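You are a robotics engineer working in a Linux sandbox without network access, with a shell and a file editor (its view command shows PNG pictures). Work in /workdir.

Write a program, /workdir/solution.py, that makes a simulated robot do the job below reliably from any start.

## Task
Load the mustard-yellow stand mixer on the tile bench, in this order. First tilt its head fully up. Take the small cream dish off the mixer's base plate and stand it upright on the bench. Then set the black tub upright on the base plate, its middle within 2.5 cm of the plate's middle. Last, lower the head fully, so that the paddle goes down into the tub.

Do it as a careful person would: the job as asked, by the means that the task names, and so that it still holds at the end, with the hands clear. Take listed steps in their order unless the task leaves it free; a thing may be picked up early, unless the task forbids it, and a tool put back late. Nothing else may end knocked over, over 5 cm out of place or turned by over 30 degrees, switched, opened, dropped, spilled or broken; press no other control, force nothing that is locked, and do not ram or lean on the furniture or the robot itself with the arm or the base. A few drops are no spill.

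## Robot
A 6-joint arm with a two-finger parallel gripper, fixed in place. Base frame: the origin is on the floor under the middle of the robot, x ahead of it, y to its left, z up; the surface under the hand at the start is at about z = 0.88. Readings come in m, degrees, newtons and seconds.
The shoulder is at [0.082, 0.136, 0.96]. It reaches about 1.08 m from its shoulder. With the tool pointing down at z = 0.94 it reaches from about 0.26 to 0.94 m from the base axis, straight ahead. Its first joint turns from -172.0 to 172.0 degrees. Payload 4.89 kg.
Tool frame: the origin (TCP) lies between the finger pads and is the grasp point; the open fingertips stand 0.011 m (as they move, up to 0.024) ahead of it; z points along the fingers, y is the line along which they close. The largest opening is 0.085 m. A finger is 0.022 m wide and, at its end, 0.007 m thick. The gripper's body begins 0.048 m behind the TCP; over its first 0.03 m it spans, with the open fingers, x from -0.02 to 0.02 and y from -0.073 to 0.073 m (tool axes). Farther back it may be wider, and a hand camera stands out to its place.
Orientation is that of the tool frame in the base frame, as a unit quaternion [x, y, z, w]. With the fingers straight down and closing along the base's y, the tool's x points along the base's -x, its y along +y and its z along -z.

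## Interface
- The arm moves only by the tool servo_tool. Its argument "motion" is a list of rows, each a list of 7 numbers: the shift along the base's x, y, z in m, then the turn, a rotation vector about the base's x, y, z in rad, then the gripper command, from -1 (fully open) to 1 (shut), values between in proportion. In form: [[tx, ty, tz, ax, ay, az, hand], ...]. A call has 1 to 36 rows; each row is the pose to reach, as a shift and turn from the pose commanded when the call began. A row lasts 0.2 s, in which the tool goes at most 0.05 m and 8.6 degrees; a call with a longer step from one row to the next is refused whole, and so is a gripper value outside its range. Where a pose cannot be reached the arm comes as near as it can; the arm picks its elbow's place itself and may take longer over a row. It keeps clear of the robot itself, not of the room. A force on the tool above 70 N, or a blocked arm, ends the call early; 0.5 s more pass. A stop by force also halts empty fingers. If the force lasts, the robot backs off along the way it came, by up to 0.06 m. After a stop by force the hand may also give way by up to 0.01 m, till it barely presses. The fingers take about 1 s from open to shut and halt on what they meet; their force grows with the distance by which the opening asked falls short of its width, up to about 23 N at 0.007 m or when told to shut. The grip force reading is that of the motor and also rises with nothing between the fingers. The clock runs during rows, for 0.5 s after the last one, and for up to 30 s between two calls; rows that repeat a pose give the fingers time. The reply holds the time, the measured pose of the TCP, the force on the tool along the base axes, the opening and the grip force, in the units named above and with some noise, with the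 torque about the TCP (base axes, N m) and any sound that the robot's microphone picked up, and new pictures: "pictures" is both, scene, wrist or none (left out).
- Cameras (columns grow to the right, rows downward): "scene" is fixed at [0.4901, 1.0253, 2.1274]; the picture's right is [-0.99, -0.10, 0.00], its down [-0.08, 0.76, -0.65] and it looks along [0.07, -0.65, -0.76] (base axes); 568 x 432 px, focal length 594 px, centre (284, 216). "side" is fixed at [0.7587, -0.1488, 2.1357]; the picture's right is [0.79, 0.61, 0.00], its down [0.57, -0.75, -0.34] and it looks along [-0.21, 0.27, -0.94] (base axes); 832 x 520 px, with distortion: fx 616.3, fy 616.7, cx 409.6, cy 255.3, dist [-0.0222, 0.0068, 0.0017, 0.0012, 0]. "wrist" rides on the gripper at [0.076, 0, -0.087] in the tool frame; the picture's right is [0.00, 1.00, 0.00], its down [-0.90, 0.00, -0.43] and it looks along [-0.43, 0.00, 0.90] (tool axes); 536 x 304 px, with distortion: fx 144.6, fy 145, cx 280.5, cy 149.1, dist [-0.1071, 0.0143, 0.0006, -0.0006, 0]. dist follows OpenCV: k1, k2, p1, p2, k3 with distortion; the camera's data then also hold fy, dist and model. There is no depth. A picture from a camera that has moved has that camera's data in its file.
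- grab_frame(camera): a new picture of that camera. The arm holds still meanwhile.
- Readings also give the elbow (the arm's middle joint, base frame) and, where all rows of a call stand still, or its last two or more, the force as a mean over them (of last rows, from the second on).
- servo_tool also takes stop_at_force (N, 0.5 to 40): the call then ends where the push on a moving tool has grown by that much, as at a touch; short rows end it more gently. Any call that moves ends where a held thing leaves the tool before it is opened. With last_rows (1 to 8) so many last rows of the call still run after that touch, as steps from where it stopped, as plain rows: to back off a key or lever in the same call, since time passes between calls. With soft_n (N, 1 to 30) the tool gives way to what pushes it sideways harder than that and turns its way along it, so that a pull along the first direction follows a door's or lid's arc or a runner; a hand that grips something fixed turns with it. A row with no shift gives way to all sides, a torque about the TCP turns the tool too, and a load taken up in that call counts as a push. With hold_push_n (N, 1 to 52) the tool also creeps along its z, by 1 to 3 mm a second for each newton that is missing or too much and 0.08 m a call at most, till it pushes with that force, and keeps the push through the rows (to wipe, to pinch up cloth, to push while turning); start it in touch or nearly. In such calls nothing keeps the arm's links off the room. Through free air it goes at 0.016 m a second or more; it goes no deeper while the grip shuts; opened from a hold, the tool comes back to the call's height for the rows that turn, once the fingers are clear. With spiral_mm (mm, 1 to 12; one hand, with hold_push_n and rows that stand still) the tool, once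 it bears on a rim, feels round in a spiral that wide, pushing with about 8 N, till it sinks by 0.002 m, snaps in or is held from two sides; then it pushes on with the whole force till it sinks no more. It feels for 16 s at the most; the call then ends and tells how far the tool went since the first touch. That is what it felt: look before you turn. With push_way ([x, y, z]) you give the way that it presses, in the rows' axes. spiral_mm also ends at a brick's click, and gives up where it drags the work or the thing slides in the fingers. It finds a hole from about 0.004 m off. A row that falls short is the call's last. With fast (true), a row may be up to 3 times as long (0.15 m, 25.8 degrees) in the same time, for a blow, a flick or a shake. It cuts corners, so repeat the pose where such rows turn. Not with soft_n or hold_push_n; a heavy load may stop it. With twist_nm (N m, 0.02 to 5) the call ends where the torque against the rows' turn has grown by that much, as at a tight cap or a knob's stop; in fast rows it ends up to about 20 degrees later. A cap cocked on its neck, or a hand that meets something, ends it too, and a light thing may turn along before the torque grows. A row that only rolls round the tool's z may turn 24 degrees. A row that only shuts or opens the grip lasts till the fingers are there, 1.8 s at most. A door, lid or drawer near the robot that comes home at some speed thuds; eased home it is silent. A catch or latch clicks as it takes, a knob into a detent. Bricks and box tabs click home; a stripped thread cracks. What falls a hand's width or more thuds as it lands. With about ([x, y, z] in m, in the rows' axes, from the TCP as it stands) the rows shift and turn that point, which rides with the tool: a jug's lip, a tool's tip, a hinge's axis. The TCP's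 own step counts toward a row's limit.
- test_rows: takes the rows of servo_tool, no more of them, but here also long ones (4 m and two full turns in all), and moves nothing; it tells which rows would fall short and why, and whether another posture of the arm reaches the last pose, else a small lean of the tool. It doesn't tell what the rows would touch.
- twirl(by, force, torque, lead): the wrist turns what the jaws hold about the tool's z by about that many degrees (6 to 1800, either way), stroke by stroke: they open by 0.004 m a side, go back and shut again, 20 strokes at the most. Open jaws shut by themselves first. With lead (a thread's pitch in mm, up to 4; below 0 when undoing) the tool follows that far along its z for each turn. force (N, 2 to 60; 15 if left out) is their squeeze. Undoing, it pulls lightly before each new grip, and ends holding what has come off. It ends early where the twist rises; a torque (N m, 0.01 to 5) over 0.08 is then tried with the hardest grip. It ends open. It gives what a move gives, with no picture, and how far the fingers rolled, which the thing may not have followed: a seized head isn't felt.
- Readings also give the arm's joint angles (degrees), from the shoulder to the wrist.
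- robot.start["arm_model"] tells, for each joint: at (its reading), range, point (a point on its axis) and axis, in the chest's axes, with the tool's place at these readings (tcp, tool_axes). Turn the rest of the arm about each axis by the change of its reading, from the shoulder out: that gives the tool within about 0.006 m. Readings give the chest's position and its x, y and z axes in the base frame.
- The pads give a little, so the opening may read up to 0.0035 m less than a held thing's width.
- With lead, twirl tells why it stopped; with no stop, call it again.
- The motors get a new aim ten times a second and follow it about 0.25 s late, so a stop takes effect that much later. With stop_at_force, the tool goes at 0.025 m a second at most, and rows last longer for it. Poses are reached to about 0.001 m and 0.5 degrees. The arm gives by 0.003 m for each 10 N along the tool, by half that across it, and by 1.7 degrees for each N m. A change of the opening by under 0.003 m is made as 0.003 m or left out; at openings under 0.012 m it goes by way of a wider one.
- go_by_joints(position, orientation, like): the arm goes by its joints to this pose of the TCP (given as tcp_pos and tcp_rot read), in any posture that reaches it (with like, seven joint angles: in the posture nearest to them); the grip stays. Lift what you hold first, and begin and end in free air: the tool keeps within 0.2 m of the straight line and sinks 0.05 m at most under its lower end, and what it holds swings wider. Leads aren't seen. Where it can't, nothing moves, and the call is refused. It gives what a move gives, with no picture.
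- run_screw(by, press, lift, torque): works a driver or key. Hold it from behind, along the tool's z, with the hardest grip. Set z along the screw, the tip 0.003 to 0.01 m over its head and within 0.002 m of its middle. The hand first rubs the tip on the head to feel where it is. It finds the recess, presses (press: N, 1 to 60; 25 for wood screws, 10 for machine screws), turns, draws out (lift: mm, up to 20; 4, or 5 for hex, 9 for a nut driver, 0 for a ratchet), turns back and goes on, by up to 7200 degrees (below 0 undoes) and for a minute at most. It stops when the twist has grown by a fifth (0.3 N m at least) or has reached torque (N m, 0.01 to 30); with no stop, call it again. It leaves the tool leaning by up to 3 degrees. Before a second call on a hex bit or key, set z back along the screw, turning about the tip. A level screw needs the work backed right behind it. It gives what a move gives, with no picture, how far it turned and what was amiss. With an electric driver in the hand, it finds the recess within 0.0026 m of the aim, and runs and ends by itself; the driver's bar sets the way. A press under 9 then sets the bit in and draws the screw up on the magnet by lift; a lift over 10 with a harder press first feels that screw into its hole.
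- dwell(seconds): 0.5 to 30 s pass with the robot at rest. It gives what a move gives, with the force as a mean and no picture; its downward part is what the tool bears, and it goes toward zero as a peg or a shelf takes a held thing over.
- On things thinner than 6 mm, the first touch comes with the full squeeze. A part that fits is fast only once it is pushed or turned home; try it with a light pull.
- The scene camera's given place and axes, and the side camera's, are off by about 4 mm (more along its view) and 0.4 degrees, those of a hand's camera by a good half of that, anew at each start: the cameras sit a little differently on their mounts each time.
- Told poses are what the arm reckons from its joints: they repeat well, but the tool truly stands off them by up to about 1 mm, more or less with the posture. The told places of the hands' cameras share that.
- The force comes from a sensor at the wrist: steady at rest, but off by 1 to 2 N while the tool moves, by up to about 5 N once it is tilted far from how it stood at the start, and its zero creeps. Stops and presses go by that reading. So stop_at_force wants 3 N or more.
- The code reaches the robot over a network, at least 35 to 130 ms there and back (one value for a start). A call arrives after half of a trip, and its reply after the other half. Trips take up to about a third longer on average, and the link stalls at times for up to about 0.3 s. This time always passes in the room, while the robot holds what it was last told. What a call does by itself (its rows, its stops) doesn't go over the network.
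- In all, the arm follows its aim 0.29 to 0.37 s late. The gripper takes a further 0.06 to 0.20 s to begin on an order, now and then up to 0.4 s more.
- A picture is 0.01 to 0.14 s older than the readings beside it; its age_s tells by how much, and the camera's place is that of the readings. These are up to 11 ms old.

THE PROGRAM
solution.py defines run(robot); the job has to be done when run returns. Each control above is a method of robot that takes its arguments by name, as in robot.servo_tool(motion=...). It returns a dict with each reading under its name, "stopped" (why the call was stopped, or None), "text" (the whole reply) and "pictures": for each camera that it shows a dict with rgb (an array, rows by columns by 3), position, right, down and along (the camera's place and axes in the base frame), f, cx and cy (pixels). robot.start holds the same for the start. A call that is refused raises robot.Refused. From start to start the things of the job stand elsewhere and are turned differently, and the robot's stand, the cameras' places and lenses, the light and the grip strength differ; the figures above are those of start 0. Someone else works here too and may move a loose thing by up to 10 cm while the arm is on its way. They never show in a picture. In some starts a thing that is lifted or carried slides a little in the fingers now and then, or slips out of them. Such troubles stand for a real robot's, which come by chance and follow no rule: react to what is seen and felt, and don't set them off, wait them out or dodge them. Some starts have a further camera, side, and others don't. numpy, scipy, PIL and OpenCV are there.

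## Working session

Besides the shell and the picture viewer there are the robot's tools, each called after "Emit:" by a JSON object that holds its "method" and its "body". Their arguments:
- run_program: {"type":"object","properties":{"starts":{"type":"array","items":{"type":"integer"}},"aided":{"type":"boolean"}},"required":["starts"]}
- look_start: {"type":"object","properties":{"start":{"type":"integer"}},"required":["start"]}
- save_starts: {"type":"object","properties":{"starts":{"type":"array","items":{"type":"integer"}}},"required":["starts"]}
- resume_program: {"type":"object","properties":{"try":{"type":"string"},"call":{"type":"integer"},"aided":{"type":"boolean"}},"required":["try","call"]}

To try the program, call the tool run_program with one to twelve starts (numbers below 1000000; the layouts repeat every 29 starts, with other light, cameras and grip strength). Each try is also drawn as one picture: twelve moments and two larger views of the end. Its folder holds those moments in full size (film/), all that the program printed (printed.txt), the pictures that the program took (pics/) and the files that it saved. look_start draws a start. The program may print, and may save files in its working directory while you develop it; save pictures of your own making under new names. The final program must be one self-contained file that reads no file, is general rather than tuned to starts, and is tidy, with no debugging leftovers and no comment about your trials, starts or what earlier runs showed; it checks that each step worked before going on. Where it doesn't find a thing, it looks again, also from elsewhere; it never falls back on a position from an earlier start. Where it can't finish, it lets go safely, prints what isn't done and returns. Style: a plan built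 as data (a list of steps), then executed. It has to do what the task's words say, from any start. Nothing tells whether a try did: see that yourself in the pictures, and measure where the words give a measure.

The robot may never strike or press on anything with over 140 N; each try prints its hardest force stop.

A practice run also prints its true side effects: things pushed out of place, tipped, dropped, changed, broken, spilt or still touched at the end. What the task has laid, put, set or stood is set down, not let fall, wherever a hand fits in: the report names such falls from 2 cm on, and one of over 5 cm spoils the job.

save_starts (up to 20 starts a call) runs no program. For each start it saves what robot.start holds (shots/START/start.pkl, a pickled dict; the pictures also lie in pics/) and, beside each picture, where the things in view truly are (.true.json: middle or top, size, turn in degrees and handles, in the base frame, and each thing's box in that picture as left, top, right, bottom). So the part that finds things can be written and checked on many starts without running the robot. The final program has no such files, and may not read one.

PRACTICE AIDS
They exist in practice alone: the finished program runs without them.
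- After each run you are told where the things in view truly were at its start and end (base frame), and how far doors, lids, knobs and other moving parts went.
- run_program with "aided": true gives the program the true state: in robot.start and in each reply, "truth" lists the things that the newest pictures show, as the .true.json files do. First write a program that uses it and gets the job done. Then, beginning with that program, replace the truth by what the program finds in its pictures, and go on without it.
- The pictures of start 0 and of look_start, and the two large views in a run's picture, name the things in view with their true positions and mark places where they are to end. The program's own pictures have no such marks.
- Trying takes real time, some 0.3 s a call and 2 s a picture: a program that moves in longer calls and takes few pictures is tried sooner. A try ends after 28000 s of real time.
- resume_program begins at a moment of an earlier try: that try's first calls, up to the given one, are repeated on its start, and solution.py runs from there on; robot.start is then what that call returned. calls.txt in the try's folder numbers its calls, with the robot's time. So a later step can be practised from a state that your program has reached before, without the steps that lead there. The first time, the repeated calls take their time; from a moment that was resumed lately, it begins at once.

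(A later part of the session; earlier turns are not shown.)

Emit:
{"method": "run_program", "body": {"starts": [1014,2311], "aided": true}}

```text
start 1014: the program ran to its end; ended at 174 s after 91 calls; force stops 0; side effects: none; picture: runs/013_start1014/film.png
truly, at the start (base frame, m): grout mixer head middle [0.804, -0.338, 1.175], turned to -0.0 degrees (shut 0.0, open 65.0); ramekin middle [0.764, -0.297, 0.923], turned 135.0 degrees; tile bench top top [0.403, -0.587, 0.88], turned -135.0 degrees; grout tub middle [0.649, -0.016, 0.928], turned -122.0 degrees; grout mixer base top [0.764, -0.297, 0.9], turned -135.0 degrees
truly, at the end (base frame, m): grout mixer head middle [0.804, -0.338, 1.175], turned to -0.0 degrees (shut 0.0, open 65.0); ramekin middle [0.676, -0.491, 0.903], turned 137.0 degrees; tile bench top top [0.403, -0.587, 0.88], turned -135.0 degrees; grout tub middle [0.761, -0.289, 0.948], turned -132.0 degrees; grout mixer base top [0.764, -0.297, 0.9], turned -135.0 degrees; mixing paddle middle [0.764, -0.297, 1.011], turned to -0.0 degrees (shut 0.0, open 360.0); water measuring cup middle [0.395, -0.27, 0.935], turned 135.0 degrees; grout mixer switch middle [0.843, -0.444, 1.024], turned to -0.0 degrees (shut 0.0, open 48.0); grout sponge middle [0.523, -0.453, 0.903]
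truly, parts that move: grout mixer head turns from 0 (shut) to 65 (open) degrees: -0 at the start, -0 to 65 on the way, -0 at the end; mixing paddle turns from 0 (shut) to 360 (open) degrees: -0 at the start, -0 to -0 on the way, -0 at the end; grout mixer switch turns from 0 (shut) to 48 (open) degrees: -0 at the start, -0 to -0 on the way, -0 at the end; scoring carriage slides from 0 (shut) to 300 (open) mm: 0 at the start, 0 to 0 on the way, 0 at the end; kitchen scale tare button slides from 0 (shut) to 2 (open) mm: -0 at the start, -0 to -0 on the way, -0 at the end; vice jaw slides from 0 (shut) to 80 (open) mm: -0 at the start, -0 to -0 on the way, -0 at the end
Trying to stand the dish on the bench: the fingers are not astride the dish's rim
The mixer is loaded.

start 2311: the program ran to its end; ended at 164 s after 86 calls; force stops 0; side effects: none; picture: runs/013_start2311/film.png
truly, at the start (base frame, m): grout mixer head middle [0.858, 0.38, 1.175], turned to -0.0 degrees (shut 0.0, open 65.0); ramekin middle [0.8, 0.38, 0.923], turned 180.0 degrees; tile bench top top [0.75, -0.08, 0.88], turned -90.0 degrees; grout tub middle [0.683, 0.559, 0.928], turned -10.0 degrees; grout mixer base top [0.8, 0.38, 0.9], turned -90.0 degrees; water measuring cup middle [0.52, 0.332, 0.935], turned 180.0 degrees; marked green tile middle [0.5, -0.06, 0.884], turned -90.0 degrees; grout sponge middle [0.74, 0.1, 0.903]; scoring carriage middle [0.6, -0.255, 1.011], slid to 0.0 (shut 0.0, open 0.3); wall tile middle [0.92, 0.054, 1.364], turned -91.0 degrees; wall tile middle [0.921, 0.054, 1.372], turned -90.0 degrees; wall tile middle [0.919, 0.053, 1.38], turned -89.0 degrees; wall tile middle [0.921, 0.052, 1.388], turned -89.0 degrees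; wall tile middle [0.92, 0.052, 1.396], turned -89.0 degrees
truly, at the end (base frame, m): grout mixer head middle [0.858, 0.38, 1.175], turned to -0.0 degrees (shut 0.0, open 65.0); ramekin middle [0.622, 0.232, 0.903], turned -169.0 degrees; tile bench top top [0.75, -0.08, 0.88], turned -90.0 degrees; grout tub middle [0.791, 0.381, 0.948], turned -8.0 degrees; grout mixer base top [0.8, 0.38, 0.9], turned -90.0 degrees; mixing paddle middle [0.8, 0.38, 1.011], turned to -0.0 degrees (shut 0.0, open 360.0); water measuring cup middle [0.52, 0.332, 0.935], turned 180.0 degrees; grout mixer switch middle [0.96, 0.332, 1.024], turned to -0.0 degrees (shut 0.0, open 48.0); grout sponge middle [0.74, 0.1, 0.903]
truly, parts that move: grout mixer head turns from 0 (shut) to 65 (open) degrees: -0 at the start, -0 to 65 on the way, -0 at the end; scoring carriage slides from 0 (shut) to 300 (open) mm: 0 at the start, 0 to 0 on the way, 0 at the end; mixing paddle turns from 0 (shut) to 360 (open) degrees: -0 at the start, -0 to -0 on the way, -0 at the end; grout mixer switch turns from 0 (shut) to 48 (open) degrees: -0 at the start, -0 to -0 on the way, -0 at the end; kitchen scale tare button slides from 0 (shut) to 2 (open) mm: -0 at the start, -0 to -0 on the way, -0 at the end; vice jaw slides from 0 (shut) to 80 (open) mm: -0 at the start, -0 to -0 on the way, -0 at the end; vice screw bar turns from 0 (shut) to 200 (open) degrees: -0 at the start, -0 to -0 on the way, -0 at the end; pressure release valve turns from 0 (shut) to 90 (open) degrees: 0 at the start, 0 to 0 on the way, 0 at the end
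The mixer is loaded.
```

```bash
cd /workdir && cp final_v1.py solution.py; for r in 013_start1014 013_start2311; do echo $r; awk '/carry .*\[-9.0/{f=1} f' runs/$r/log.txt | grep -v "mixer True\|spot dish\|route" | cut -c1-145 | head -17; done
```

```text
013_start1014
  carry 60 34 -1 -> 45 [-9.0, -0.0, 900.0] 0.02 0 0.2s
   t104.7 n19  p [-219.8, 86.6, 1022.2] err 0.9 F [1.6, 0.8, 1.5] w 0.0405 0.0 q [-30, 6, 0, 115, 146, 66, 140] 
   look #16 wrist
  spot tub 0.13 0.78 ([-279.3, 118.4, 880.0], 0) ('ERR', [0.1, -3.7, -0.5], 0)
   t109.2 n17 5.0 p [-221.7, 85.4, 957.6] err 0.9 F [1.9, 1.0, 1.8] w 0.0405 0.0 q [-30, 12, 0, 120, 156, 66, 140] 
   look #17 wrist
  spot tub 0.13 0.83 ([-279.3, 118.3, 880.0], 0) ('ERR', [0.1, -3.8, -0.5], 0)
   t111.1 n1  p [-221.6, 85.4, 957.9] err 1.1 F [2.6, 0.5, 4.5] w 0.0088 34.4 q [-30, 12, 0, 120, 156, 66, 140] 
   t112.8 n5  p [-221.8, 85.2, 976.1] err 1.1 F [1.3, 0.8, -3.3] w 0.0065 35.1 q [-32, 10, 0, 117, 148, 61, 140] 
   t126.2 n37 7.0 p [38.2, -47.5, 996.8] err 0.3 F [1.8, 1.1, -2.3] w 0.0054 33.8 q [-46, 31, 0, 84, 136, 61, 141] 
   t127.8 n21 6.0 p [38.2, -47.7, 993.0] err 48.0 F [1.2, 0.8, -1.5] w 0.0051 33.2 q [-46, 31, 0, 84, 136, 61, 141] stopped in row 5: the force o
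   t129.1 n1  p [38.3, -47.8, 993.0] err 0.1 F [1.5, 0.9, 1.7] w 0.0401 0.0 q [-46, 31, 0, 84, 136, 61, 141] 
   t130.4 n3  p [37.6, -47.6, 1058.6] err 0.9 F [1.3, 0.8, 1.2] w 0.0401 0.1 q [-46, 28, 0, 79, 128, 61, 141] 
   look #18 wrist
  spot tub 0.13 0.65 ([-7.0, 3.8, 900.0], 0) ('ERR', [-0.4, -4.2, -0.5], 0)
  grip HandleGrip(low_pitch=10, high_pitch=30, yaw=0) 0.1s
   t137.4 n25  p [18.7, 0.2, 1474.2] err 0.8 F [2.3, 0.9, 1.2] w 0.0401 0.1 q [-29, 22, 0, 44, 125, 104, 98] 
013_start2311
  carry 90 34 1 -> 90 [-9.0, 0.0, 900.0] 0.02 0 0.2s
   t95.0 n16  p [-180.9, 183.3, 1021.5] err 0.7 F [-0.6, -0.9, -0.1] w 0.0403 0.0 q [26, 32, 0, 78, 126, 60, 121] 
   look #14 wrist
  spot tub 0.13 0.96 ([-115.8, 182.6, 880.0], 0) ('ERR', [0.5, 1.6, -0.5], 0)
   t99.4 n17 5.0 p [-182.9, 183.0, 957.0] err 0.5 F [-0.3, -0.4, 0.8] w 0.0403 0.2 q [26, 35, 0, 82, 134, 60, 121] 
   look #15 wrist
  spot tub 0.13 0.94 ([-115.9, 182.5, 880.0], 0) ('ERR', [0.3, 1.5, -0.5], 0)
   t101.4 n1  p [-182.7, 182.6, 957.9] err 0.9 F [0.4, -0.9, 2.2] w 0.0085 40.3 q [26, 35, 0, 83, 135, 60, 121] 
   t103.7 n8  p [-183.5, 182.6, 996.6] err 0.7 F [-0.2, -1.2, -4.5] w 0.0068 39.7 q [27, 31, 0, 84, 138, 63, 120] 
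   t113.7 n27 7.0 p [-76.5, 0.3, 996.6] err 0.7 F [-0.8, -0.6, -4.6] w 0.0068 39.9 q [10, 30, 0, 83, 127, 57, 101] 
   t116.3 n21 6.0 p [-76.6, 0.1, 978.8] err 33.8 F [0.3, -1.2, -1.6] w 0.0068 39.1 q [10, 31, 0, 85, 129, 58, 101] stopped in row 10: the force o
   t117.9 n1  p [-76.6, 0.1, 978.8] err 0.0 F [0.0, -1.1, 0.5] w 0.0403 0.0 q [9, 31, 0, 85, 129, 57, 101] 
   t119.0 n2  p [-76.7, 0.1, 1028.4] err 0.4 F [-0.1, -0.9, -0.4] w 0.0403 0.0 q [9, 28, 0, 81, 122, 57, 101] 
   look #16 wrist
  spot tub 0.13 0.96 ([-10.1, 2.4, 900.0], 0) ('ERR', [0.5, 1.7, -0.5], 0)
  grip HandleGrip(low_pitch=10, high_pitch=15, yaw=10) 0.1s
   t126.2 n26  p [10.4, -17.9, 1449.6] err 0.4 F [0.5, -4.2, 0.8] w 0.0403 0.0 q [19, 26, 0, 53, 154, 97, 95] 
```

```bash
cd /workdir && for r in 012_start1014 012_start2311; do ls runs/$r/pics | grep wrist.png | tail -8 | tr '\n' ' '; echo; done; python3 - <<'EOF'
import cv2,glob,numpy as np
rows=[]
for r in ('012_start1014','012_start2311'):
    f=sorted(glob.glob(f'runs/{r}/pics/*wrist.png'))
    rows.append(np.hstack([cv2.imread(x) for x in (f[-7],f[-6],f[-1])]))
cv2.imwrite('v/a.png',np.vstack(rows))
EOF
```

```text
063_wrist.png 065_wrist.png 074_wrist.png 077_wrist.png 079_wrist.png 088_wrist.png 092_wrist.png 118_wrist.png 
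065_wrist.png 068_wrist.png 076_wrist.png 078_wrist.png 081_wrist.png 091_wrist.png 095_wrist.png 121_wrist.png 
```

View /workdir/v/a.png

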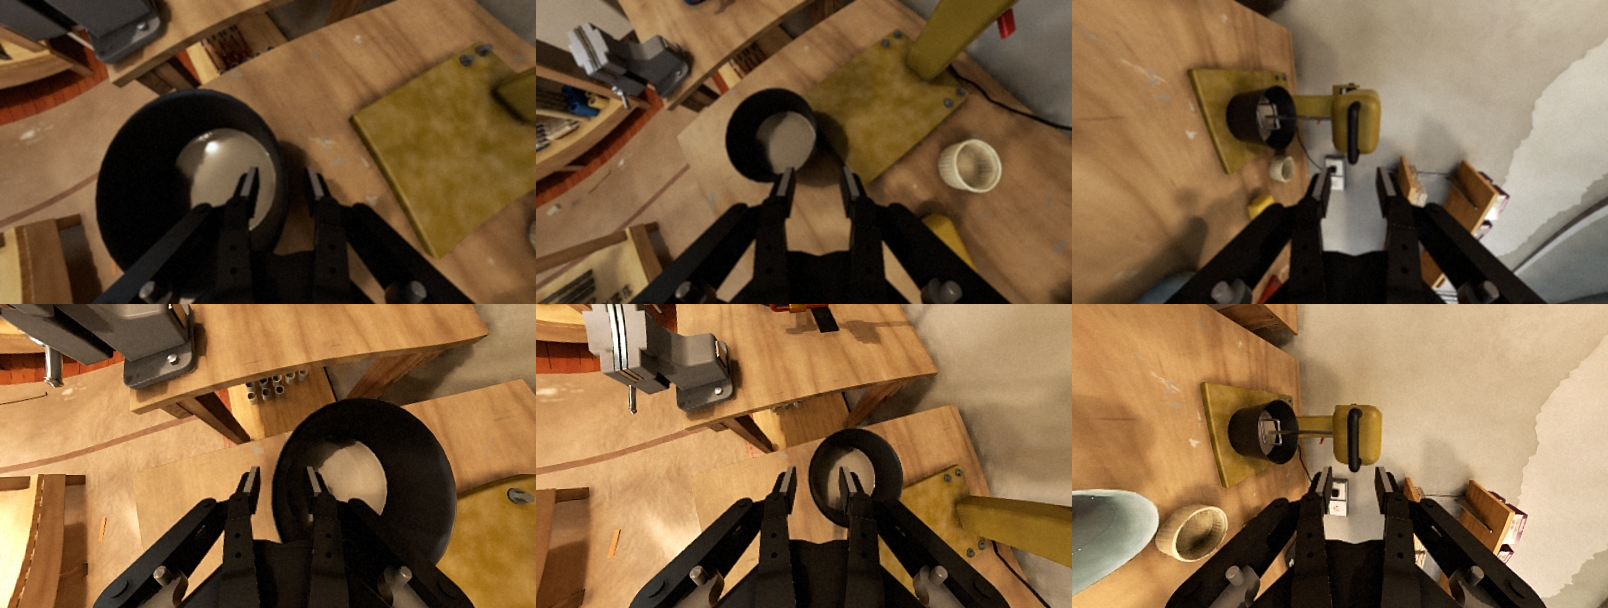

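View /workdir/runs/012_start2311/film.png

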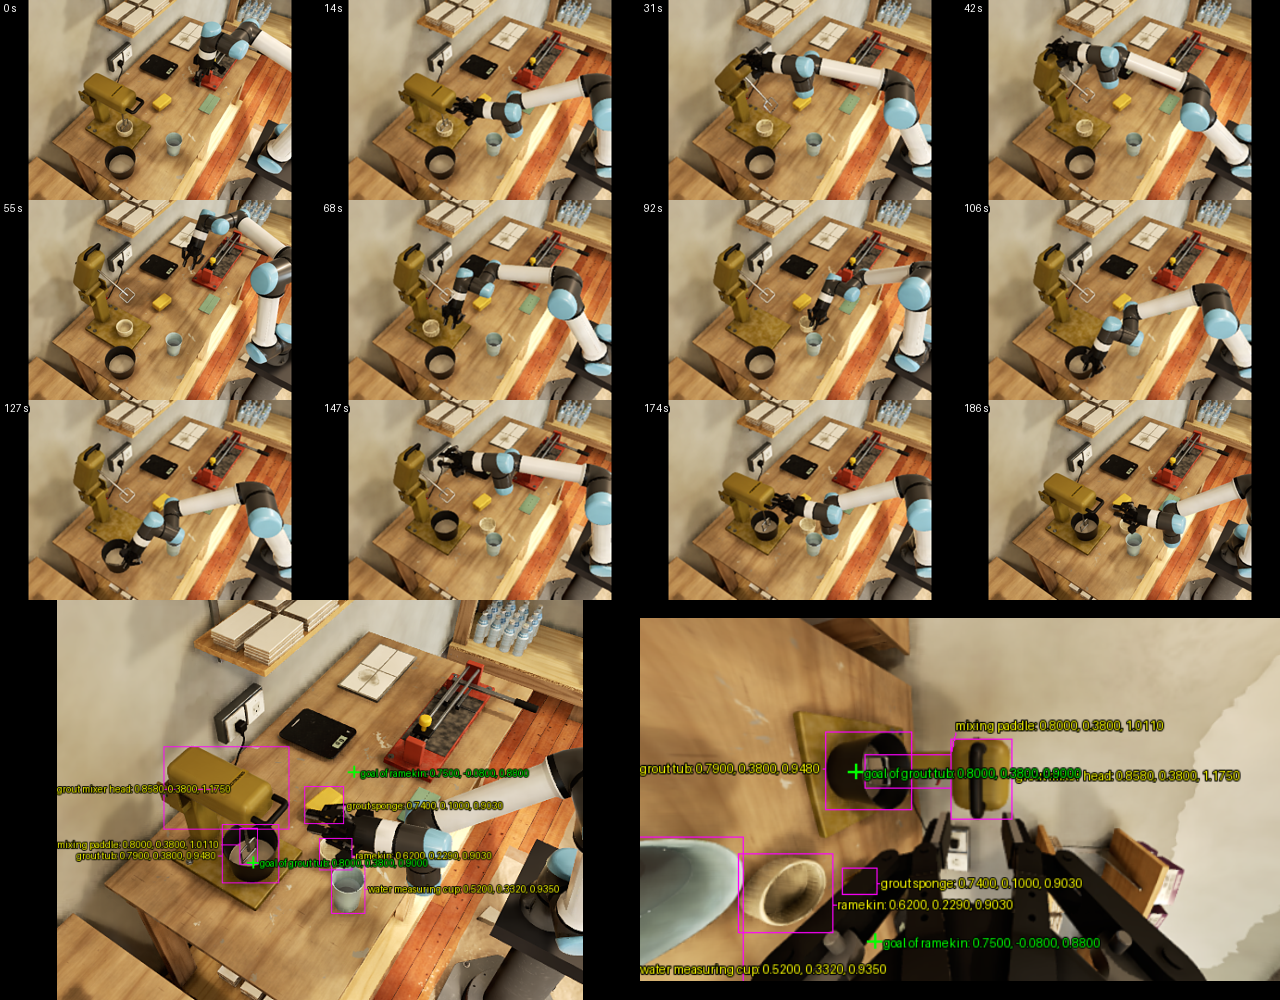

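```bash
cd /workdir; ls; cmp solution.py final_v1.py && echo same; wc -l solution.py; awk 'length>120 {print FILENAME": "FNR": "length}' solution.py; cat build.sh
```

```text
build.sh
dev.py
drop_shim.py
e1.py
e2.py
final_v1.py
geo.py
land.py
lib0.py
mont.py
ov1.py
ov2.py
pics
runs
shots
showshots.py
solution.py
src
src_v1
start0
summ.py
t1.py
t10.py
t11.py
t12.py
t13.py
t14.py
t15.py
t2.py
t3.py
t4.py
t5.py
t6.py
t7.py
t8.py
t9.py
tabl.py
v
same
1085 solution.py
solution.py: 265: 131
solution.py: 293: 121
solution.py: 363: 121
solution.py: 373: 127
solution.py: 599: 124
solution.py: 602: 125
solution.py: 655: 121
solution.py: 739: 123
#!/bin/sh
cd /workdir
if [ "$1" = dev ]; then cat src/[a-z]_*.py > solution.py; else cat src/[a-y]_*.py > solution.py; fi
python3 -c "import ast;ast.parse(open('solution.py').read())" && wc solution.py
```

```bash
cd /workdir; sed -n 1,560p solution.py
```

```text
"""Load the stand mixer: head up, dish off the plate, tub on the plate, head down.

The mixer, the dish and the tub are found by laying their outlines onto the pictures. Moves are
chosen against a model of the arm and of what stands on the bench. Lengths are in metres and
angles in degrees. Mixer axes: the origin is under the paddle, x points to the hinge, z is height.
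"""
import heapq
from dataclasses import dataclass, replace
from functools import cached_property
from itertools import product
from typing import Callable

import cv2
import numpy as np
from scipy import ndimage
from scipy.spatial.transform import Rotation

X, Y, UP = np.eye(3)
BENCH = 0.88
PLATE_TOP = 0.90
HINGE = np.array([0.19, 0.0, 1.13])
HANDLE = np.array([-0.11, 0.0, 1.18])
HEAD_DOWN, HEAD_UP = 0.0, 65.0

# name, low corner, high corner, edge radius, colour of its outline, tilts with the head
MIXER_PARTS = [
    ("plate", (-0.100, -0.110, BENCH), (0.200, 0.110, PLATE_TOP), 0.002, "mustard", False),
    ("column", (0.130, -0.033, PLATE_TOP), (0.195, 0.033, 1.100), 0.008, "mustard", False),
    ("yoke", (0.145, -0.072, 1.085), (0.220, 0.072, 1.160), 0.002, None, False),
    ("switch", (0.130, -0.075, 0.990), (0.190, -0.030, 1.070), 0.005, None, False),
    ("head", (-0.070, -0.054, 1.130), (0.175, 0.054, 1.221), 0.025, "mustard", True),
    ("handle", (-0.118, -0.046, 1.172), (-0.102, 0.046, 1.188), 0.008, "black", True),
    ("left post", (-0.112, 0.032, 1.172), (-0.060, 0.048, 1.188), 0.008, None, True),
    ("right post", (-0.112, -0.048, 1.172), (-0.060, -0.032, 1.188), 0.008, None, True),
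    ("shaft", (-0.004, -0.004, 0.950), (0.004, 0.004, 1.135), 0.004, None, True),
    ("paddle", (-0.004, -0.034, 0.928), (0.004, 0.034, 0.982), 0.004, None, True),
]
# Room that the arm stays out of, in mixer axes: the bench under it, the wall behind it, the shelves beside it.
KEEP_OUT = [((-0.40, -1.0, 0.0), (0.5, 1.0, BENCH - 0.03)), ((0.27, -1.0, BENCH), (0.5, 1.0, 2.0)),
            ((0.03, -1.0, 1.28), (0.5, -0.20, 2.0))]


class Trouble(Exception):
    """A step did not work."""


# ---------------------------------------------------------------- geometry

def length(v):
    return np.sqrt((v * v).sum(-1))


def unit(v):
    return v / np.maximum(length(v), 1e-12)[..., None]


def turn(axis, degrees):
    """Rotation matrix about a unit axis; a stack of them for an array of angles."""
    return Rotation.from_rotvec(np.radians(degrees)[..., None] * axis).as_matrix()


def circle(count):
    angles = np.linspace(0, 2 * np.pi, count, endpoint=False)
    return np.column_stack([np.cos(angles), np.sin(angles), np.zeros(count)])


def box_distance(excess):
    """Signed distance from how far points lie beyond each pair of faces."""
    return length(np.maximum(excess, 0)) + np.minimum(excess.max(-1), 0)


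def slab(start, rays, low, high):
    """Ranges along rays that lie between low and high."""
    rays = np.where(np.abs(rays) < 1e-9, 1e-9, rays)
    a, b = (low - start) / rays, (high - start) / rays
    return np.minimum(a, b), np.maximum(a, b)


BALL = np.vstack([circle(24) * np.cos(a) + UP * np.sin(a) for a in np.radians(range(-90, 91, 15))])
CORNERS = np.array(list(product((-1, 1), repeat=3)))


@dataclass(frozen=True, eq=False)
class Block:
    """A box with rounded edges."""
    origin: np.ndarray
    axes: np.ndarray
    low: tuple
    high: tuple
    radius: float = 0.0
    colour: str = None

    def distance(self, points):
        local = (points - self.origin) @ self.axes
        return box_distance(np.maximum(self.low - local, local - self.high) + self.radius) - self.radius

    def entry(self, eye, rays, margin):
        """How far each ray goes before it comes within the margin; infinite for a miss."""
        near, far = slab((eye - self.origin) @ self.axes, rays @ self.axes,
                         np.array(self.low) - margin, np.array(self.high) + margin)
        near, far = near.max(-1), far.min(-1)
        return np.where((near < far) & (far > 0), near, np.inf)

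    def surface(self):
        low, high = np.array(self.low) + self.radius, np.array(self.high) - self.radius
        corners = np.where(CORNERS > 0, high, low)
        return (corners[:, None] + self.radius * BALL).reshape(-1, 3) @ self.axes.T + self.origin


@dataclass(frozen=True)
class Kind:
    """Sizes of a round vessel, and how it is pinched by its rim."""
    name: str
    colour: str
    rim: float
    foot: float
    height: float
    pinch_radius: float
    pinch_depth: float
    sag: float
    landing_force: float


DISH = Kind("dish", "cream", rim=0.0445, foot=0.041, height=0.046,
            pinch_radius=0.039, pinch_depth=0.010, sag=0.0, landing_force=4.0)
TUB = Kind("tub", "black", rim=0.0730, foot=0.066, height=0.095,
           pinch_radius=0.067, pinch_depth=0.018, sag=7.0, landing_force=6.0)


@dataclass(frozen=True, eq=False)
class Vessel:
    """A dish or tub; its origin is the middle of its foot."""
    kind: Kind
    origin: np.ndarray
    axes: np.ndarray

    @property
    def colour(self):
        return self.kind.colour

    def distance(self, points):
        local, half = (points - self.origin) @ self.axes, self.kind.height / 2
        excess = [length(local[..., :2]) - self.kind.rim, np.abs(local[..., 2] - half) - half]
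        return box_distance(np.stack(excess, -1))

    def entry(self, eye, rays, margin):
        start, rays = (eye - self.origin) @ self.axes, rays @ self.axes
        near, far = slab(start[2], rays[..., 2], -margin, self.kind.height + margin)
        a, b = length(rays[..., :2]) ** 2 + 1e-12, rays[..., :2] @ start[:2]
        root = np.sqrt(np.maximum(b * b - a * (start[:2] @ start[:2] - (self.kind.rim + margin) ** 2), 0))
        near, far = np.maximum(near, (-b - root) / a), np.minimum(far, (-b + root) / a)
        return np.where((near < far) & (far > 0), near, np.inf)

    def surface(self):
        ring = circle(72)
        local = np.vstack([ring * self.kind.foot, ring * self.kind.rim + UP * self.kind.height])
        return local @ self.axes.T + self.origin

    def solids(self):
        return [self]

    def moved(self, x=0.0, y=0.0, z=0.0):
        return replace(self, origin=self.origin + (x, y, z))


@dataclass(frozen=True, eq=False)
class Mixer:
    origin: np.ndarray
    yaw: float
    tilt: float = HEAD_DOWN

    @cached_property
    def axes(self):
        return turn(UP, self.yaw)

    @cached_property
    def parts(self):
        head_axes = self.axes @ turn(Y, self.tilt)
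        frames = {False: (self.origin, self.axes), True: (self.to_base(HINGE) - head_axes @ HINGE, head_axes)}
        return {name: Block(*frames[tilts], low, high, radius, colour)
                for name, low, high, radius, colour, tilts in MIXER_PARTS}

    def solids(self):
        return list(self.parts.values())

    def to_base(self, local):
        return np.asarray(local) @ self.axes.T + self.origin

    def to_local(self, points):
        return (points - self.origin) @ self.axes

    def moved(self, x=0.0, y=0.0, yaw=0.0, tilt=0.0):
        return Mixer(self.origin + (x, y, 0), self.yaw + yaw, self.tilt + tilt)

    def off_plate(self, points):
        """Level distance from the plate's edge, negative over the plate."""
        plate, local = self.parts["plate"], self.to_local(points)
        return box_distance(np.maximum(plate.low - local, local - plate.high)[..., :2])

    def resting(self, kind, points):
        """Feet and axes of vessels put down at the points: on the plate, on the bench or across the edge."""
        off = self.off_plate(points)
        outward = unit(np.stack([self.off_plate(points + 0.001 * way) - off for way in (X, Y, UP)], -1))
        slope = np.where((off > 0) & (off < kind.foot), (PLATE_TOP - BENCH) / (np.abs(off) + kind.foot), 0)
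        heights = np.where(off > 0, BENCH + slope * kind.foot, PLATE_TOP)
        axes = Rotation.from_rotvec(np.cross(UP, outward) * np.arctan(slope)[..., None]).as_matrix()
        return points * (1, 1, 0) + heights[..., None] * UP, axes

    def tilt_at(self, handle):
        """The head's tilt that puts its handle at this point."""
        arm, rest = self.to_local(handle) - HINGE, HANDLE - HINGE
        return np.degrees(np.arctan2(arm[2], -arm[0]) - np.arctan2(rest[2], -rest[0]))


# ---------------------------------------------------------------- the arm

@dataclass(frozen=True, eq=False)
class Pose:
    place: np.ndarray
    axes: np.ndarray

    def shifted(self, by):
        return Pose(self.place + by, self.axes)

    def backed(self, by):
        return self.shifted(-by * self.axes[:, 2])

    def turn_to(self, other):
        return Rotation.from_matrix(other.axes @ self.axes.T).as_rotvec()

    def effort_to(self, other):
        return length(other.place - self.place) + 0.12 * length(self.turn_to(other))

    def toward(self, other, shares):
        turns = Rotation.from_rotvec(np.outer(shares, self.turn_to(other))).as_matrix() @ self.axes
        return [Pose(self.place + share * (other.place - self.place), axes) for share, axes in zip(shares, turns)]

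    def line_to(self, other, step, degrees=7.5, eased=False):
        """Poses on the straight way, no farther apart than the step and the degrees."""
        rows = max(length(other.place - self.place) / step, np.degrees(length(self.turn_to(other))) / degrees)
        shares = np.linspace(0, 1, int(rows * (1.5 if eased else 1)) + 2)[1:]
        return self.toward(other, shares ** 2 * (3 - 2 * shares) if eased else shares)


def pointing(heading, lean):
    """Tool axes with the fingers leaning from straight down toward the heading, the camera on top."""
    return turn(UP, heading) @ turn(Y, -lean) @ np.diag([1.0, -1.0, -1.0])


def chain(a, b, count):
    """Points from a to b, on a new next-to-last axis."""
    return a[..., None, :] + np.linspace(0, 1, count)[:, None] * (b - a)[..., None, :]


def gripper_balls(width):
    """Rows x, y, z, radius that cover the gripper in tool axes."""
    gap, shut = width / 2, 1 - (width / 0.085) ** 2
    reach = 0.013 * shut
    pads = [(x, gap + 0.004, z + reach, 0.007) for x in (-0.006, 0.006) for z in (0.005, -0.005, -0.015)]
    links = [(x, y, z, 0.012) for x in (-0.008, 0.008) for y, z in [
        (gap + 0.012, reach - 0.029), (0.6 * gap + 0.012, -0.045), (0.3 * gap + 0.012, -0.060),
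        (gap + 0.024, reach - 0.040), (0.6 * gap + 0.038, 0.5 * reach - 0.056),
        (0.2 * gap + 0.052, -0.070), (0.058, -0.086), (0.036, -0.090), (0.010, -0.080)]]
    fingers = [(x, side * y, z, r) for x, y, z, r in pads + links for side in (-1, 1)]
    body = [(0, 0, -0.088, 0.028), (0, 0, -0.105, 0.042), (0, 0, -0.145, 0.046), (-0.040, 0, -0.140, 0.025), (0, 0, -0.190, 0.048)]
    camera = [(0.055, 0, -0.125, 0.025), (0.085, 0, -0.105, 0.030)]
    return np.array(fingers + body + camera)


CAMERA_POLE = Block(np.zeros(3), np.eye(3), (-0.14, -0.21, 0.0), (-0.08, -0.15, 2.5), 0.03)
JOINT_LOW = np.array([-165, -85, 14, -55, 25, -100])
JOINT_HIGH = np.array([165, 100, 152, 245, 155, 160])


class Arm:
    """Closed-form posture of the arm, elbow up, and balls that cover it."""

    def __init__(self, start):
        model = start["arm_model"]
        points, across = np.array(model["point"]), np.array(model["axis"][1])
        level = points - np.outer((points - points[0]) @ across, across)
        self.base = points[0] + start["chest position"]
        self.upper, self.fore = length(level[3] - level[1]), length(level[4] - level[3])
        self.shoulder_offset, self.wrist_offset = (points[[1, 5]] - points[0]) @ across
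        self.wrist = (points[5] - points[6]) @ model["axis"][5]
        self.hand = (model["tcp"] - points[5]) @ model["axis"][6]

    def posture(self, places, turns, width):
        """Degrees left to the nearest joint limit, and ball centres and radii, for a stack of poses."""
        tool_x, tool_z = turns[..., 0], turns[..., 2]
        wrist = places - self.hand * tool_z
        out = wrist - self.base
        swing = np.arctan2(out[..., 1], out[..., 0]) - np.arcsin(np.minimum(self.wrist_offset / length(out[..., :2]), 1))
        ahead = np.stack([np.cos(swing), np.sin(swing), 0 * swing], -1)
        across = np.cross(UP, ahead)
        back = unit(np.cross(across, tool_z))
        knuckle = wrist + self.wrist * back
        far, high = ((knuckle - self.base) * ahead).sum(-1), knuckle[..., 2] - self.base[2]
        cosine = (far ** 2 + high ** 2 - self.upper ** 2 - self.fore ** 2) / (2 * self.upper * self.fore)
        bend = np.arccos(np.clip(cosine, -1, 1))
        lift = np.arctan2(far, high) - np.arctan2(self.fore * np.sin(bend), self.upper + self.fore * np.cos(bend))
        nod = lift + bend - np.arctan2(-(back * ahead).sum(-1), -back[..., 2]) + np.pi / 2
        roll = np.arctan2((np.cross(back, tool_x) * tool_z).sum(-1), (back * tool_x).sum(-1))
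        joints = np.degrees(np.stack([swing, lift, bend, nod, np.arccos((across * tool_z).sum(-1)), roll], -1))
        leeway = np.minimum(joints - JOINT_LOW, JOINT_HIGH - joints).min(-1)

        elbow = self.base + self.upper * (np.sin(lift)[..., None] * ahead + np.cos(lift)[..., None] * UP)
        aside, fore_end = self.shoulder_offset * across, knuckle - self.wrist_offset * across
        links = [(chain(self.base + aside, elbow + aside, 6), 0.068), (chain(elbow, fore_end, 8), 0.055),
                 (chain(fore_end - 0.03 * across, knuckle - 0.06 * across, 2), 0.055),
                 (chain(knuckle + 0.025 * back, wrist + 0.05 * back, 2), 0.055),
                 (chain(wrist - 0.025 * tool_z, wrist + 0.01 * tool_z, 2), 0.053)]
        gripper = gripper_balls(width)
        hand = places[..., None, :] + gripper[:, :3] @ np.swapaxes(turns, -1, -2)
        centres = np.concatenate([balls for balls, _ in links] + [hand], -2)
        radii = np.concatenate([np.full(balls.shape[-2], r) for balls, r in links] + [gripper[:, 3]])
        return leeway, centres, radii


# ---------------------------------------------------------------- seeing

def ramp(value, zero, one):
    return np.clip((value - zero) / (one - zero), 0, 1)


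class View:
    """One picture with its camera, its colour maps and the parts of the arm that may hide things."""

    def __init__(self, picture, balls, radii):
        self.eye = np.array(picture["position"], float)
        self.axes = np.array([picture["right"], picture["down"], picture["along"]], float)
        self.focal = np.array([picture["f"], picture.get("fy", picture["f"])])
        self.centre = np.array([picture["cx"], picture["cy"]]) - 0.5
        self.dist = picture.get("dist", np.zeros(5))
        self.size = np.array(picture["rgb"].shape[1::-1])
        outside = length(balls - self.eye) > radii + 0.02
        self.balls, self.radii = balls[outside] - self.eye, radii[outside]

        red, green, blue = np.moveaxis(cv2.GaussianBlur(picture["rgb"].astype(np.float32), (0, 0), 0.7) + 5, 2, 0)
        warm, yellow = np.log(red / green), np.log(green / blue)
        woody = (red > 0.6 * np.median(red)) & (warm > 0.12) & (warm < 0.5) & (yellow > 0.25) & (yellow < 0.7)
        usual = [np.median(channel[woody] if woody.any() else channel) for channel in (red, blue, warm, yellow)]
        light, warm = red / usual[0], warm - usual[2]
        yellow = yellow - usual[3] - 1.6 * warm
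        self.maps = {
            "mustard": ramp(yellow, 0.08, 0.50) * ramp(warm, -0.28, -0.18) * ramp(light, 0.12, 0.22),
            "black": ramp(light, 0.75, 0.10),
            "cream": ramp(blue / usual[1], 0.30, 2.40) * ramp(warm, -0.38, -0.28),
            "wood": (warm > -0.14) & (warm < 0.25) & (yellow < 0.27) & (light > 0.22),
        }
        self.maps = {name: image.astype(np.float32) for name, image in self.maps.items()}

    def pixels(self, points):
        local = (points - self.eye) @ self.axes.T
        x, y = np.moveaxis(local[..., :2] / np.maximum(local[..., 2:], 1e-3), -1, 0)
        k1, k2, p1, p2, k3 = self.dist
        r2 = x * x + y * y
        gain = 1 + r2 * (k1 + r2 * (k2 + r2 * k3))
        bent = [x * gain + 2 * p1 * x * y + p2 * (r2 + 2 * x * x), y * gain + p1 * (r2 + 2 * y * y) + 2 * p2 * x * y]
        return np.stack(bent, -1) * self.focal + self.centre

    def sample(self, colour, pixels):
        return ndimage.map_coordinates(self.maps[colour], np.moveaxis(pixels[..., ::-1], -1, 0), order=1, mode="nearest")

    def shade(self, colour, points):
        return self.sample(colour, self.pixels(points))

    def shows(self, points, solids=(), margin=0.0):
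        """Which points are in the picture and hidden by neither the arm nor the solids."""
        pixels, reach, rays = self.pixels(points), length(points - self.eye), unit(points - self.eye)
        shown = ((pixels > 2) & (pixels < self.size - 3)).all(-1) & (rays @ self.axes[2] > 0.3)
        along = rays[shown] @ self.balls.T
        hit = (length(self.balls) ** 2 - along ** 2 < (1.15 * self.radii) ** 2) & (along > 0) & (along < reach[shown][:, None])
        shown[shown] = ~hit.any(-1)
        for solid in solids:
            shown[shown] = solid.entry(self.eye, rays[shown], margin) > reach[shown]
        return shown


def outline(solid, eye, spacing=0.005):
    """Points round the silhouette of a convex solid, and the way it runs at each."""
    along = unit(solid.distance(eye - 0.001 * np.eye(3)) - solid.distance(eye + 0.001 * np.eye(3)))
    right = unit(np.cross(along, np.eye(3)[np.argmin(np.abs(along))]))
    cloud = solid.surface()
    flat = (cloud - eye) @ np.array([right, np.cross(along, right)]).T / ((cloud - eye) @ along)[:, None]
    hull = cv2.convexHull(flat.astype(np.float32), returnPoints=False)[:, 0]
    loop = cloud[np.append(hull, hull[0])]
    walked = np.append(0, np.cumsum(length(np.diff(loop, axis=0))))
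    stations = np.arange(0, walked[-1], spacing)
    points = np.column_stack([np.interp(stations, walked, column) for column in loop.T])
    return points, unit(np.roll(points, -1, 0) - np.roll(points, 1, 0))


def edge_offsets(view, solid, others, span):
    """Outline points in view, their outward normals, and the pixels to and strength of the edges there."""
    points, tangents = outline(solid, view.eye)
    keep = view.shows(points, others, 0.002)
    for other in others:
        if other.colour == solid.colour:
            keep &= np.isinf(other.entry(view.eye, unit(points - view.eye), 0.004))
    points, tangents = points[keep], tangents[keep]
    pixels = view.pixels(points)
    normals = unit(view.pixels(points + 0.001 * tangents) - pixels)[:, ::-1] * (1, -1)
    outward = np.cross(tangents, unit(points - view.eye))
    reach = np.clip(length(view.pixels(points + span * unit(outward)) - pixels), 2.0, 24.0)
    steps = np.arange(-28, 28.1, 0.5)
    profile = view.sample(solid.colour, pixels[:, None] + steps[:, None] * normals[:, None])
    fall = -8 * ndimage.gaussian_filter1d(profile, 1.5, axis=1, order=1)
    wanted = np.maximum(fall, 0) * np.maximum(1 - (steps / (1.5 * reach[:, None])) ** 2, 0)
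    rows, best = np.arange(len(points)), np.clip(wanted.argmax(1), 1, len(steps) - 2)
    before, peak, after = fall[rows, best - 1], fall[rows, best], fall[rows, best + 1]
    offsets = steps[best] + 0.5 * np.clip((after - before) / np.maximum(4 * peak - 2 * before - 2 * after, 1e-6), -1, 1)
    return points, normals, offsets, ramp(peak, 0.04, 0.22), reach


def fit(thing, views, leeway, spans, others=()):
    """Slide the thing's outline onto the edges in the views.

    leeway names what may change, with about how much; spans says how far to look for edges in
    each round. Returns the thing, the share of its outline that lies on edges, and that length.
    """
    scales, moved_by = np.array(list(leeway.values())), np.zeros(len(leeway))
    share, matched = 0.0, 0.0
    for span in spans:
        solids = thing.solids()
        nudged = [thing.moved(**{name: 0.01 * scale}).solids() for name, scale in leeway.items()]
        slopes, misses, strengths, reaches = [], [], [], []
        for view, (index, solid) in product(views, enumerate(solids)):
            if solid.colour is None:
                continue
            rest = [*solids[:index], *solids[index + 1:], *others]
            points, normals, offsets, strength, reach = edge_offsets(view, solid, rest, span)
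            local = (points - solid.origin) @ solid.axes
            shifts = [view.pixels(local @ n[index].axes.T + n[index].origin) - view.pixels(points) for n in nudged]
            slopes.append(np.stack([100 * (shift * normals).sum(-1) for shift in shifts], -1))
            misses.append(offsets), strengths.append(strength), reaches.append(reach)
        slopes, misses, strengths, reaches = map(np.concatenate, (slopes, misses, strengths, reaches))
        if len(misses) < 8:
            return thing, 0.0, 0.0
        step = np.zeros(len(leeway))
        for tolerance in (1.0, 0.5, 0.3, 0.25):
            weights = strengths / (1 + ((misses - slopes @ step) / np.maximum(tolerance * reaches, 0.7)) ** 2) ** 2
            weighted = 0.3 * slopes.T * weights
            step = np.linalg.solve(weighted @ slopes + np.eye(len(leeway)), weighted @ misses - moved_by)
        moved_by += step
        thing = thing.moved(**dict(zip(leeway, step * scales)))
        on_edge = strengths * (np.abs(misses - slopes @ step) < np.maximum(1.3, 0.5 * reaches))
        share, matched = on_edge.mean(), 0.005 * on_edge.sum()
    return thing, share, matched


WIDE = (0.025, 0.018, 0.012, 0.008, 0.005, 0.004)
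NARROW = (0.012, 0.008, 0.005, 0.004)


def spot_mixer(views, robot_base):
    """Search everything in reach for a mixer that faces the robot; None if there is none."""
    reach = np.arange(-1.1, 1.1, 0.02)
    middles = np.array([(x, y, 0) for x, y in product(reach, reach) if 0.4 < np.hypot(x, y) < 1.2])
    mustard = np.array([(x, y, 1.20) for x in (-0.10, -0.04, 0.04, 0.10) for y in (-0.04, 0.04)]
                       + [(x, y, PLATE_TOP) for x in (-0.135, -0.05, 0.04, 0.135) for y in (-0.095, 0.095)]
                       + [(0.11, 0, z) for z in (0.95, 1.0, 1.05, 1.10)])
    beside = np.array([(x, y, BENCH) for x in (-0.13, -0.05, 0.03) for y in (-0.14, 0.14)]
                      + [(-0.18, y, BENCH) for y in (-0.08, 0, 0.08)])
    seen = sum(view.shade("mustard", middles + 1.18 * UP) * view.shows(middles + 1.18 * UP) for view in views)
    middles = middles[seen > 0.5]
    if not len(middles):
        return None
    bearings = np.degrees(np.arctan2(*(middles - robot_base)[:, 1::-1].T))
    yaws = (bearings[:, None] + np.arange(-72, 73, 8)).ravel()
    middles = np.repeat(middles, len(yaws) // len(middles), 0)
    probes = middles[:, None] + np.vstack([mustard, beside]) @ np.swapaxes(turn(UP, yaws), 1, 2)
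    signs = np.append(np.ones(len(mustard)), -np.ones(len(beside)))
    scores = sum(((view.shade("mustard", probes) - 0.3) * view.shows(probes)) @ signs for view in views)
    guesses = [Mixer(middles[i] - 0.05 * turn(UP, yaws[i])[:, 0], yaws[i]) for i in np.argsort(-scores)[:3]]
    fits = [fit(guess, views, dict(x=0.05, y=0.05, yaw=15), WIDE) for guess in guesses]
    mixer, share, matched = max(fits, key=lambda result: result[2])
    return mixer if share > 0.25 and matched > 0.35 else None


def vessel_likeness(view, kind, feet, axes, solids):
    """How much the picture looks like such a vessel at each of these feet and axes, 0 to 1."""
    ring, up, gap = circle(20) @ np.swapaxes(axes, 1, 2), axes[:, None, :, 2], 0.006
    rims, soles = feet[:, None] + ring * kind.rim + up * kind.height, feet[:, None] + ring * kind.foot
    wall_shows = (((view.eye - soles) * (ring - up * (kind.rim - kind.foot) / kind.height)).sum(-1) > 0)[..., None]
    inside = np.where(wall_shows, soles + 2 * gap * up, rims - ring * 0.003 - (kind is TUB) * gap * up)
    outside = np.where(wall_shows, soles, rims + gap * up) + 1.5 * gap * ring
    shown = view.shows(outside, solids)
    contrast = np.clip((view.shade(kind.colour, inside) - view.shade(kind.colour, outside)) / 0.3, -0.5, 1)
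    in_colour = ramp(view.shade(kind.colour, rims - ring * 0.003), 0.25, 0.55)
    return ((contrast + in_colour) * shown).sum(-1) / (2 * np.maximum(shown.sum(-1), 12))


def spot_vessel(view, kind, mixer, others, around, radius):
    """The best match for a standing vessel within the radius of a place: its quality, 0 to 1, and itself."""
    steps = np.arange(-radius, radius, np.clip(0.025 * length(around - view.eye), radius / 45, 0.008))
    feet = around + np.array([(x, y, 0) for x, y in product(steps, steps) if np.hypot(x, y) < radius])
    solids = [mixer.parts[name] for name in ("column", "yoke", "head")] + list(others)
    for solid in solids:
        feet = feet[solid.distance(feet * (1, 1, 0) + UP * (PLATE_TOP + 0.01)) > 0.6 * kind.rim]
    feet, axes = mixer.resting(kind, feet)
    level = axes[:, 2, 2] > 0.999
    odds = np.where(level, 1.0, 0.85)
    scores, found = odds * vessel_likeness(view, kind, feet, axes, solids), []
    while len(found) < 4 and scores.max(initial=0) > 0.25:
        best = scores.argmax()
        leeway = dict(x=0.02, y=0.02, z=0.002 if level[best] else 0.004)
        vessel, share, matched = fit(Vessel(kind, feet[best], axes[best]), [view], leeway, NARROW, solids)
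        refined = odds[best] * vessel_likeness(view, kind, vessel.origin[None], vessel.axes[None], solids)[0]
        quality = share * max(scores[best], refined) if matched > 1.5 * kind.rim else 0
        found.append((quality, vessel.moved(z=feet[best, 2] - vessel.origin[2])))
        scores[(length(feet - feet[best]) < 0.03) & (level == level[best])] = 0
    return max(found, key=lambda result: result[0], default=(0, None))


class Clutter:
    """What else stands on the bench: room that hides the wood from two places and shows it from none."""
    CELL, CORNER, SHAPE = 0.01, np.array([-0.46, -0.56, BENCH]), (72, 90, 14)

    def __init__(self, mixer, views, known):
        self.mixer = mixer
        self.cells = mixer.to_base(self.CORNER + self.CELL * np.moveaxis(np.indices(self.SHAPE), 0, -1))
        empty, covered = np.zeros(self.SHAPE, bool), {}
        for view in views:
            telling = view.shows(self.cells)
            rays = unit(self.cells[telling] - view.eye)
            telling[telling] = np.all([np.isinf(solid.entry(view.eye, rays, 0.008)) for solid in known], 0)
            wood = view.shade("wood", self.cells) > 0.5
            empty |= telling & wood
            covered[tuple(view.eye)] = telling & ~wood | covered.get(tuple(view.eye), False)
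        filled = ndimage.binary_opening(~empty & (sum(covered.values()) >= 2), np.ones((3, 3, 1)))
        filled = ndimage.binary_dilation(np.logical_or.accumulate(filled[..., ::-1], -1)[..., ::-1])
        bare = ndimage.binary_closing(empty[..., 0], np.ones((3, 3))) & ~filled[..., 0]
        self.bare_round = self.CELL * ndimage.distance_transform_edt(bare)
        air = np.pad(~filled, ((0, 0), (0, 0), (0, 10)), constant_values=True)
        air[0, 0, 0] = False
        self.room = self.CELL * (ndimage.distance_transform_edt(air) - 0.5)

    def distance(self, points):
        index = np.moveaxis(self.mixer.to_local(points) - self.CORNER, -1, 0) / self.CELL
        return ndimage.map_coordinates(self.room, index, order=1, cval=1.0)


# ---------------------------------------------------------------- planning

OPENING = 0.040
HOVER = 0.065
AMPLE_ROOM, LEAST_ROOM = 0.04, 0.005
WAYPOINTS = list(product((-0.32, -0.20, -0.08), (-0.26, -0.13, 0.0), (1.08, 1.22, 1.40)))


def crowding(room):
    """The cost of having only this much room, in metres of detour."""
    return np.where(room < LEAST_ROOM, np.inf, 400 * np.maximum(AMPLE_ROOM - room, 0) ** 2)


@dataclass(frozen=True)
class HandleGrip:
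    """The fingers above and below the handle's bar; the hand pitches down as the head goes up."""
    low_pitch: float
```

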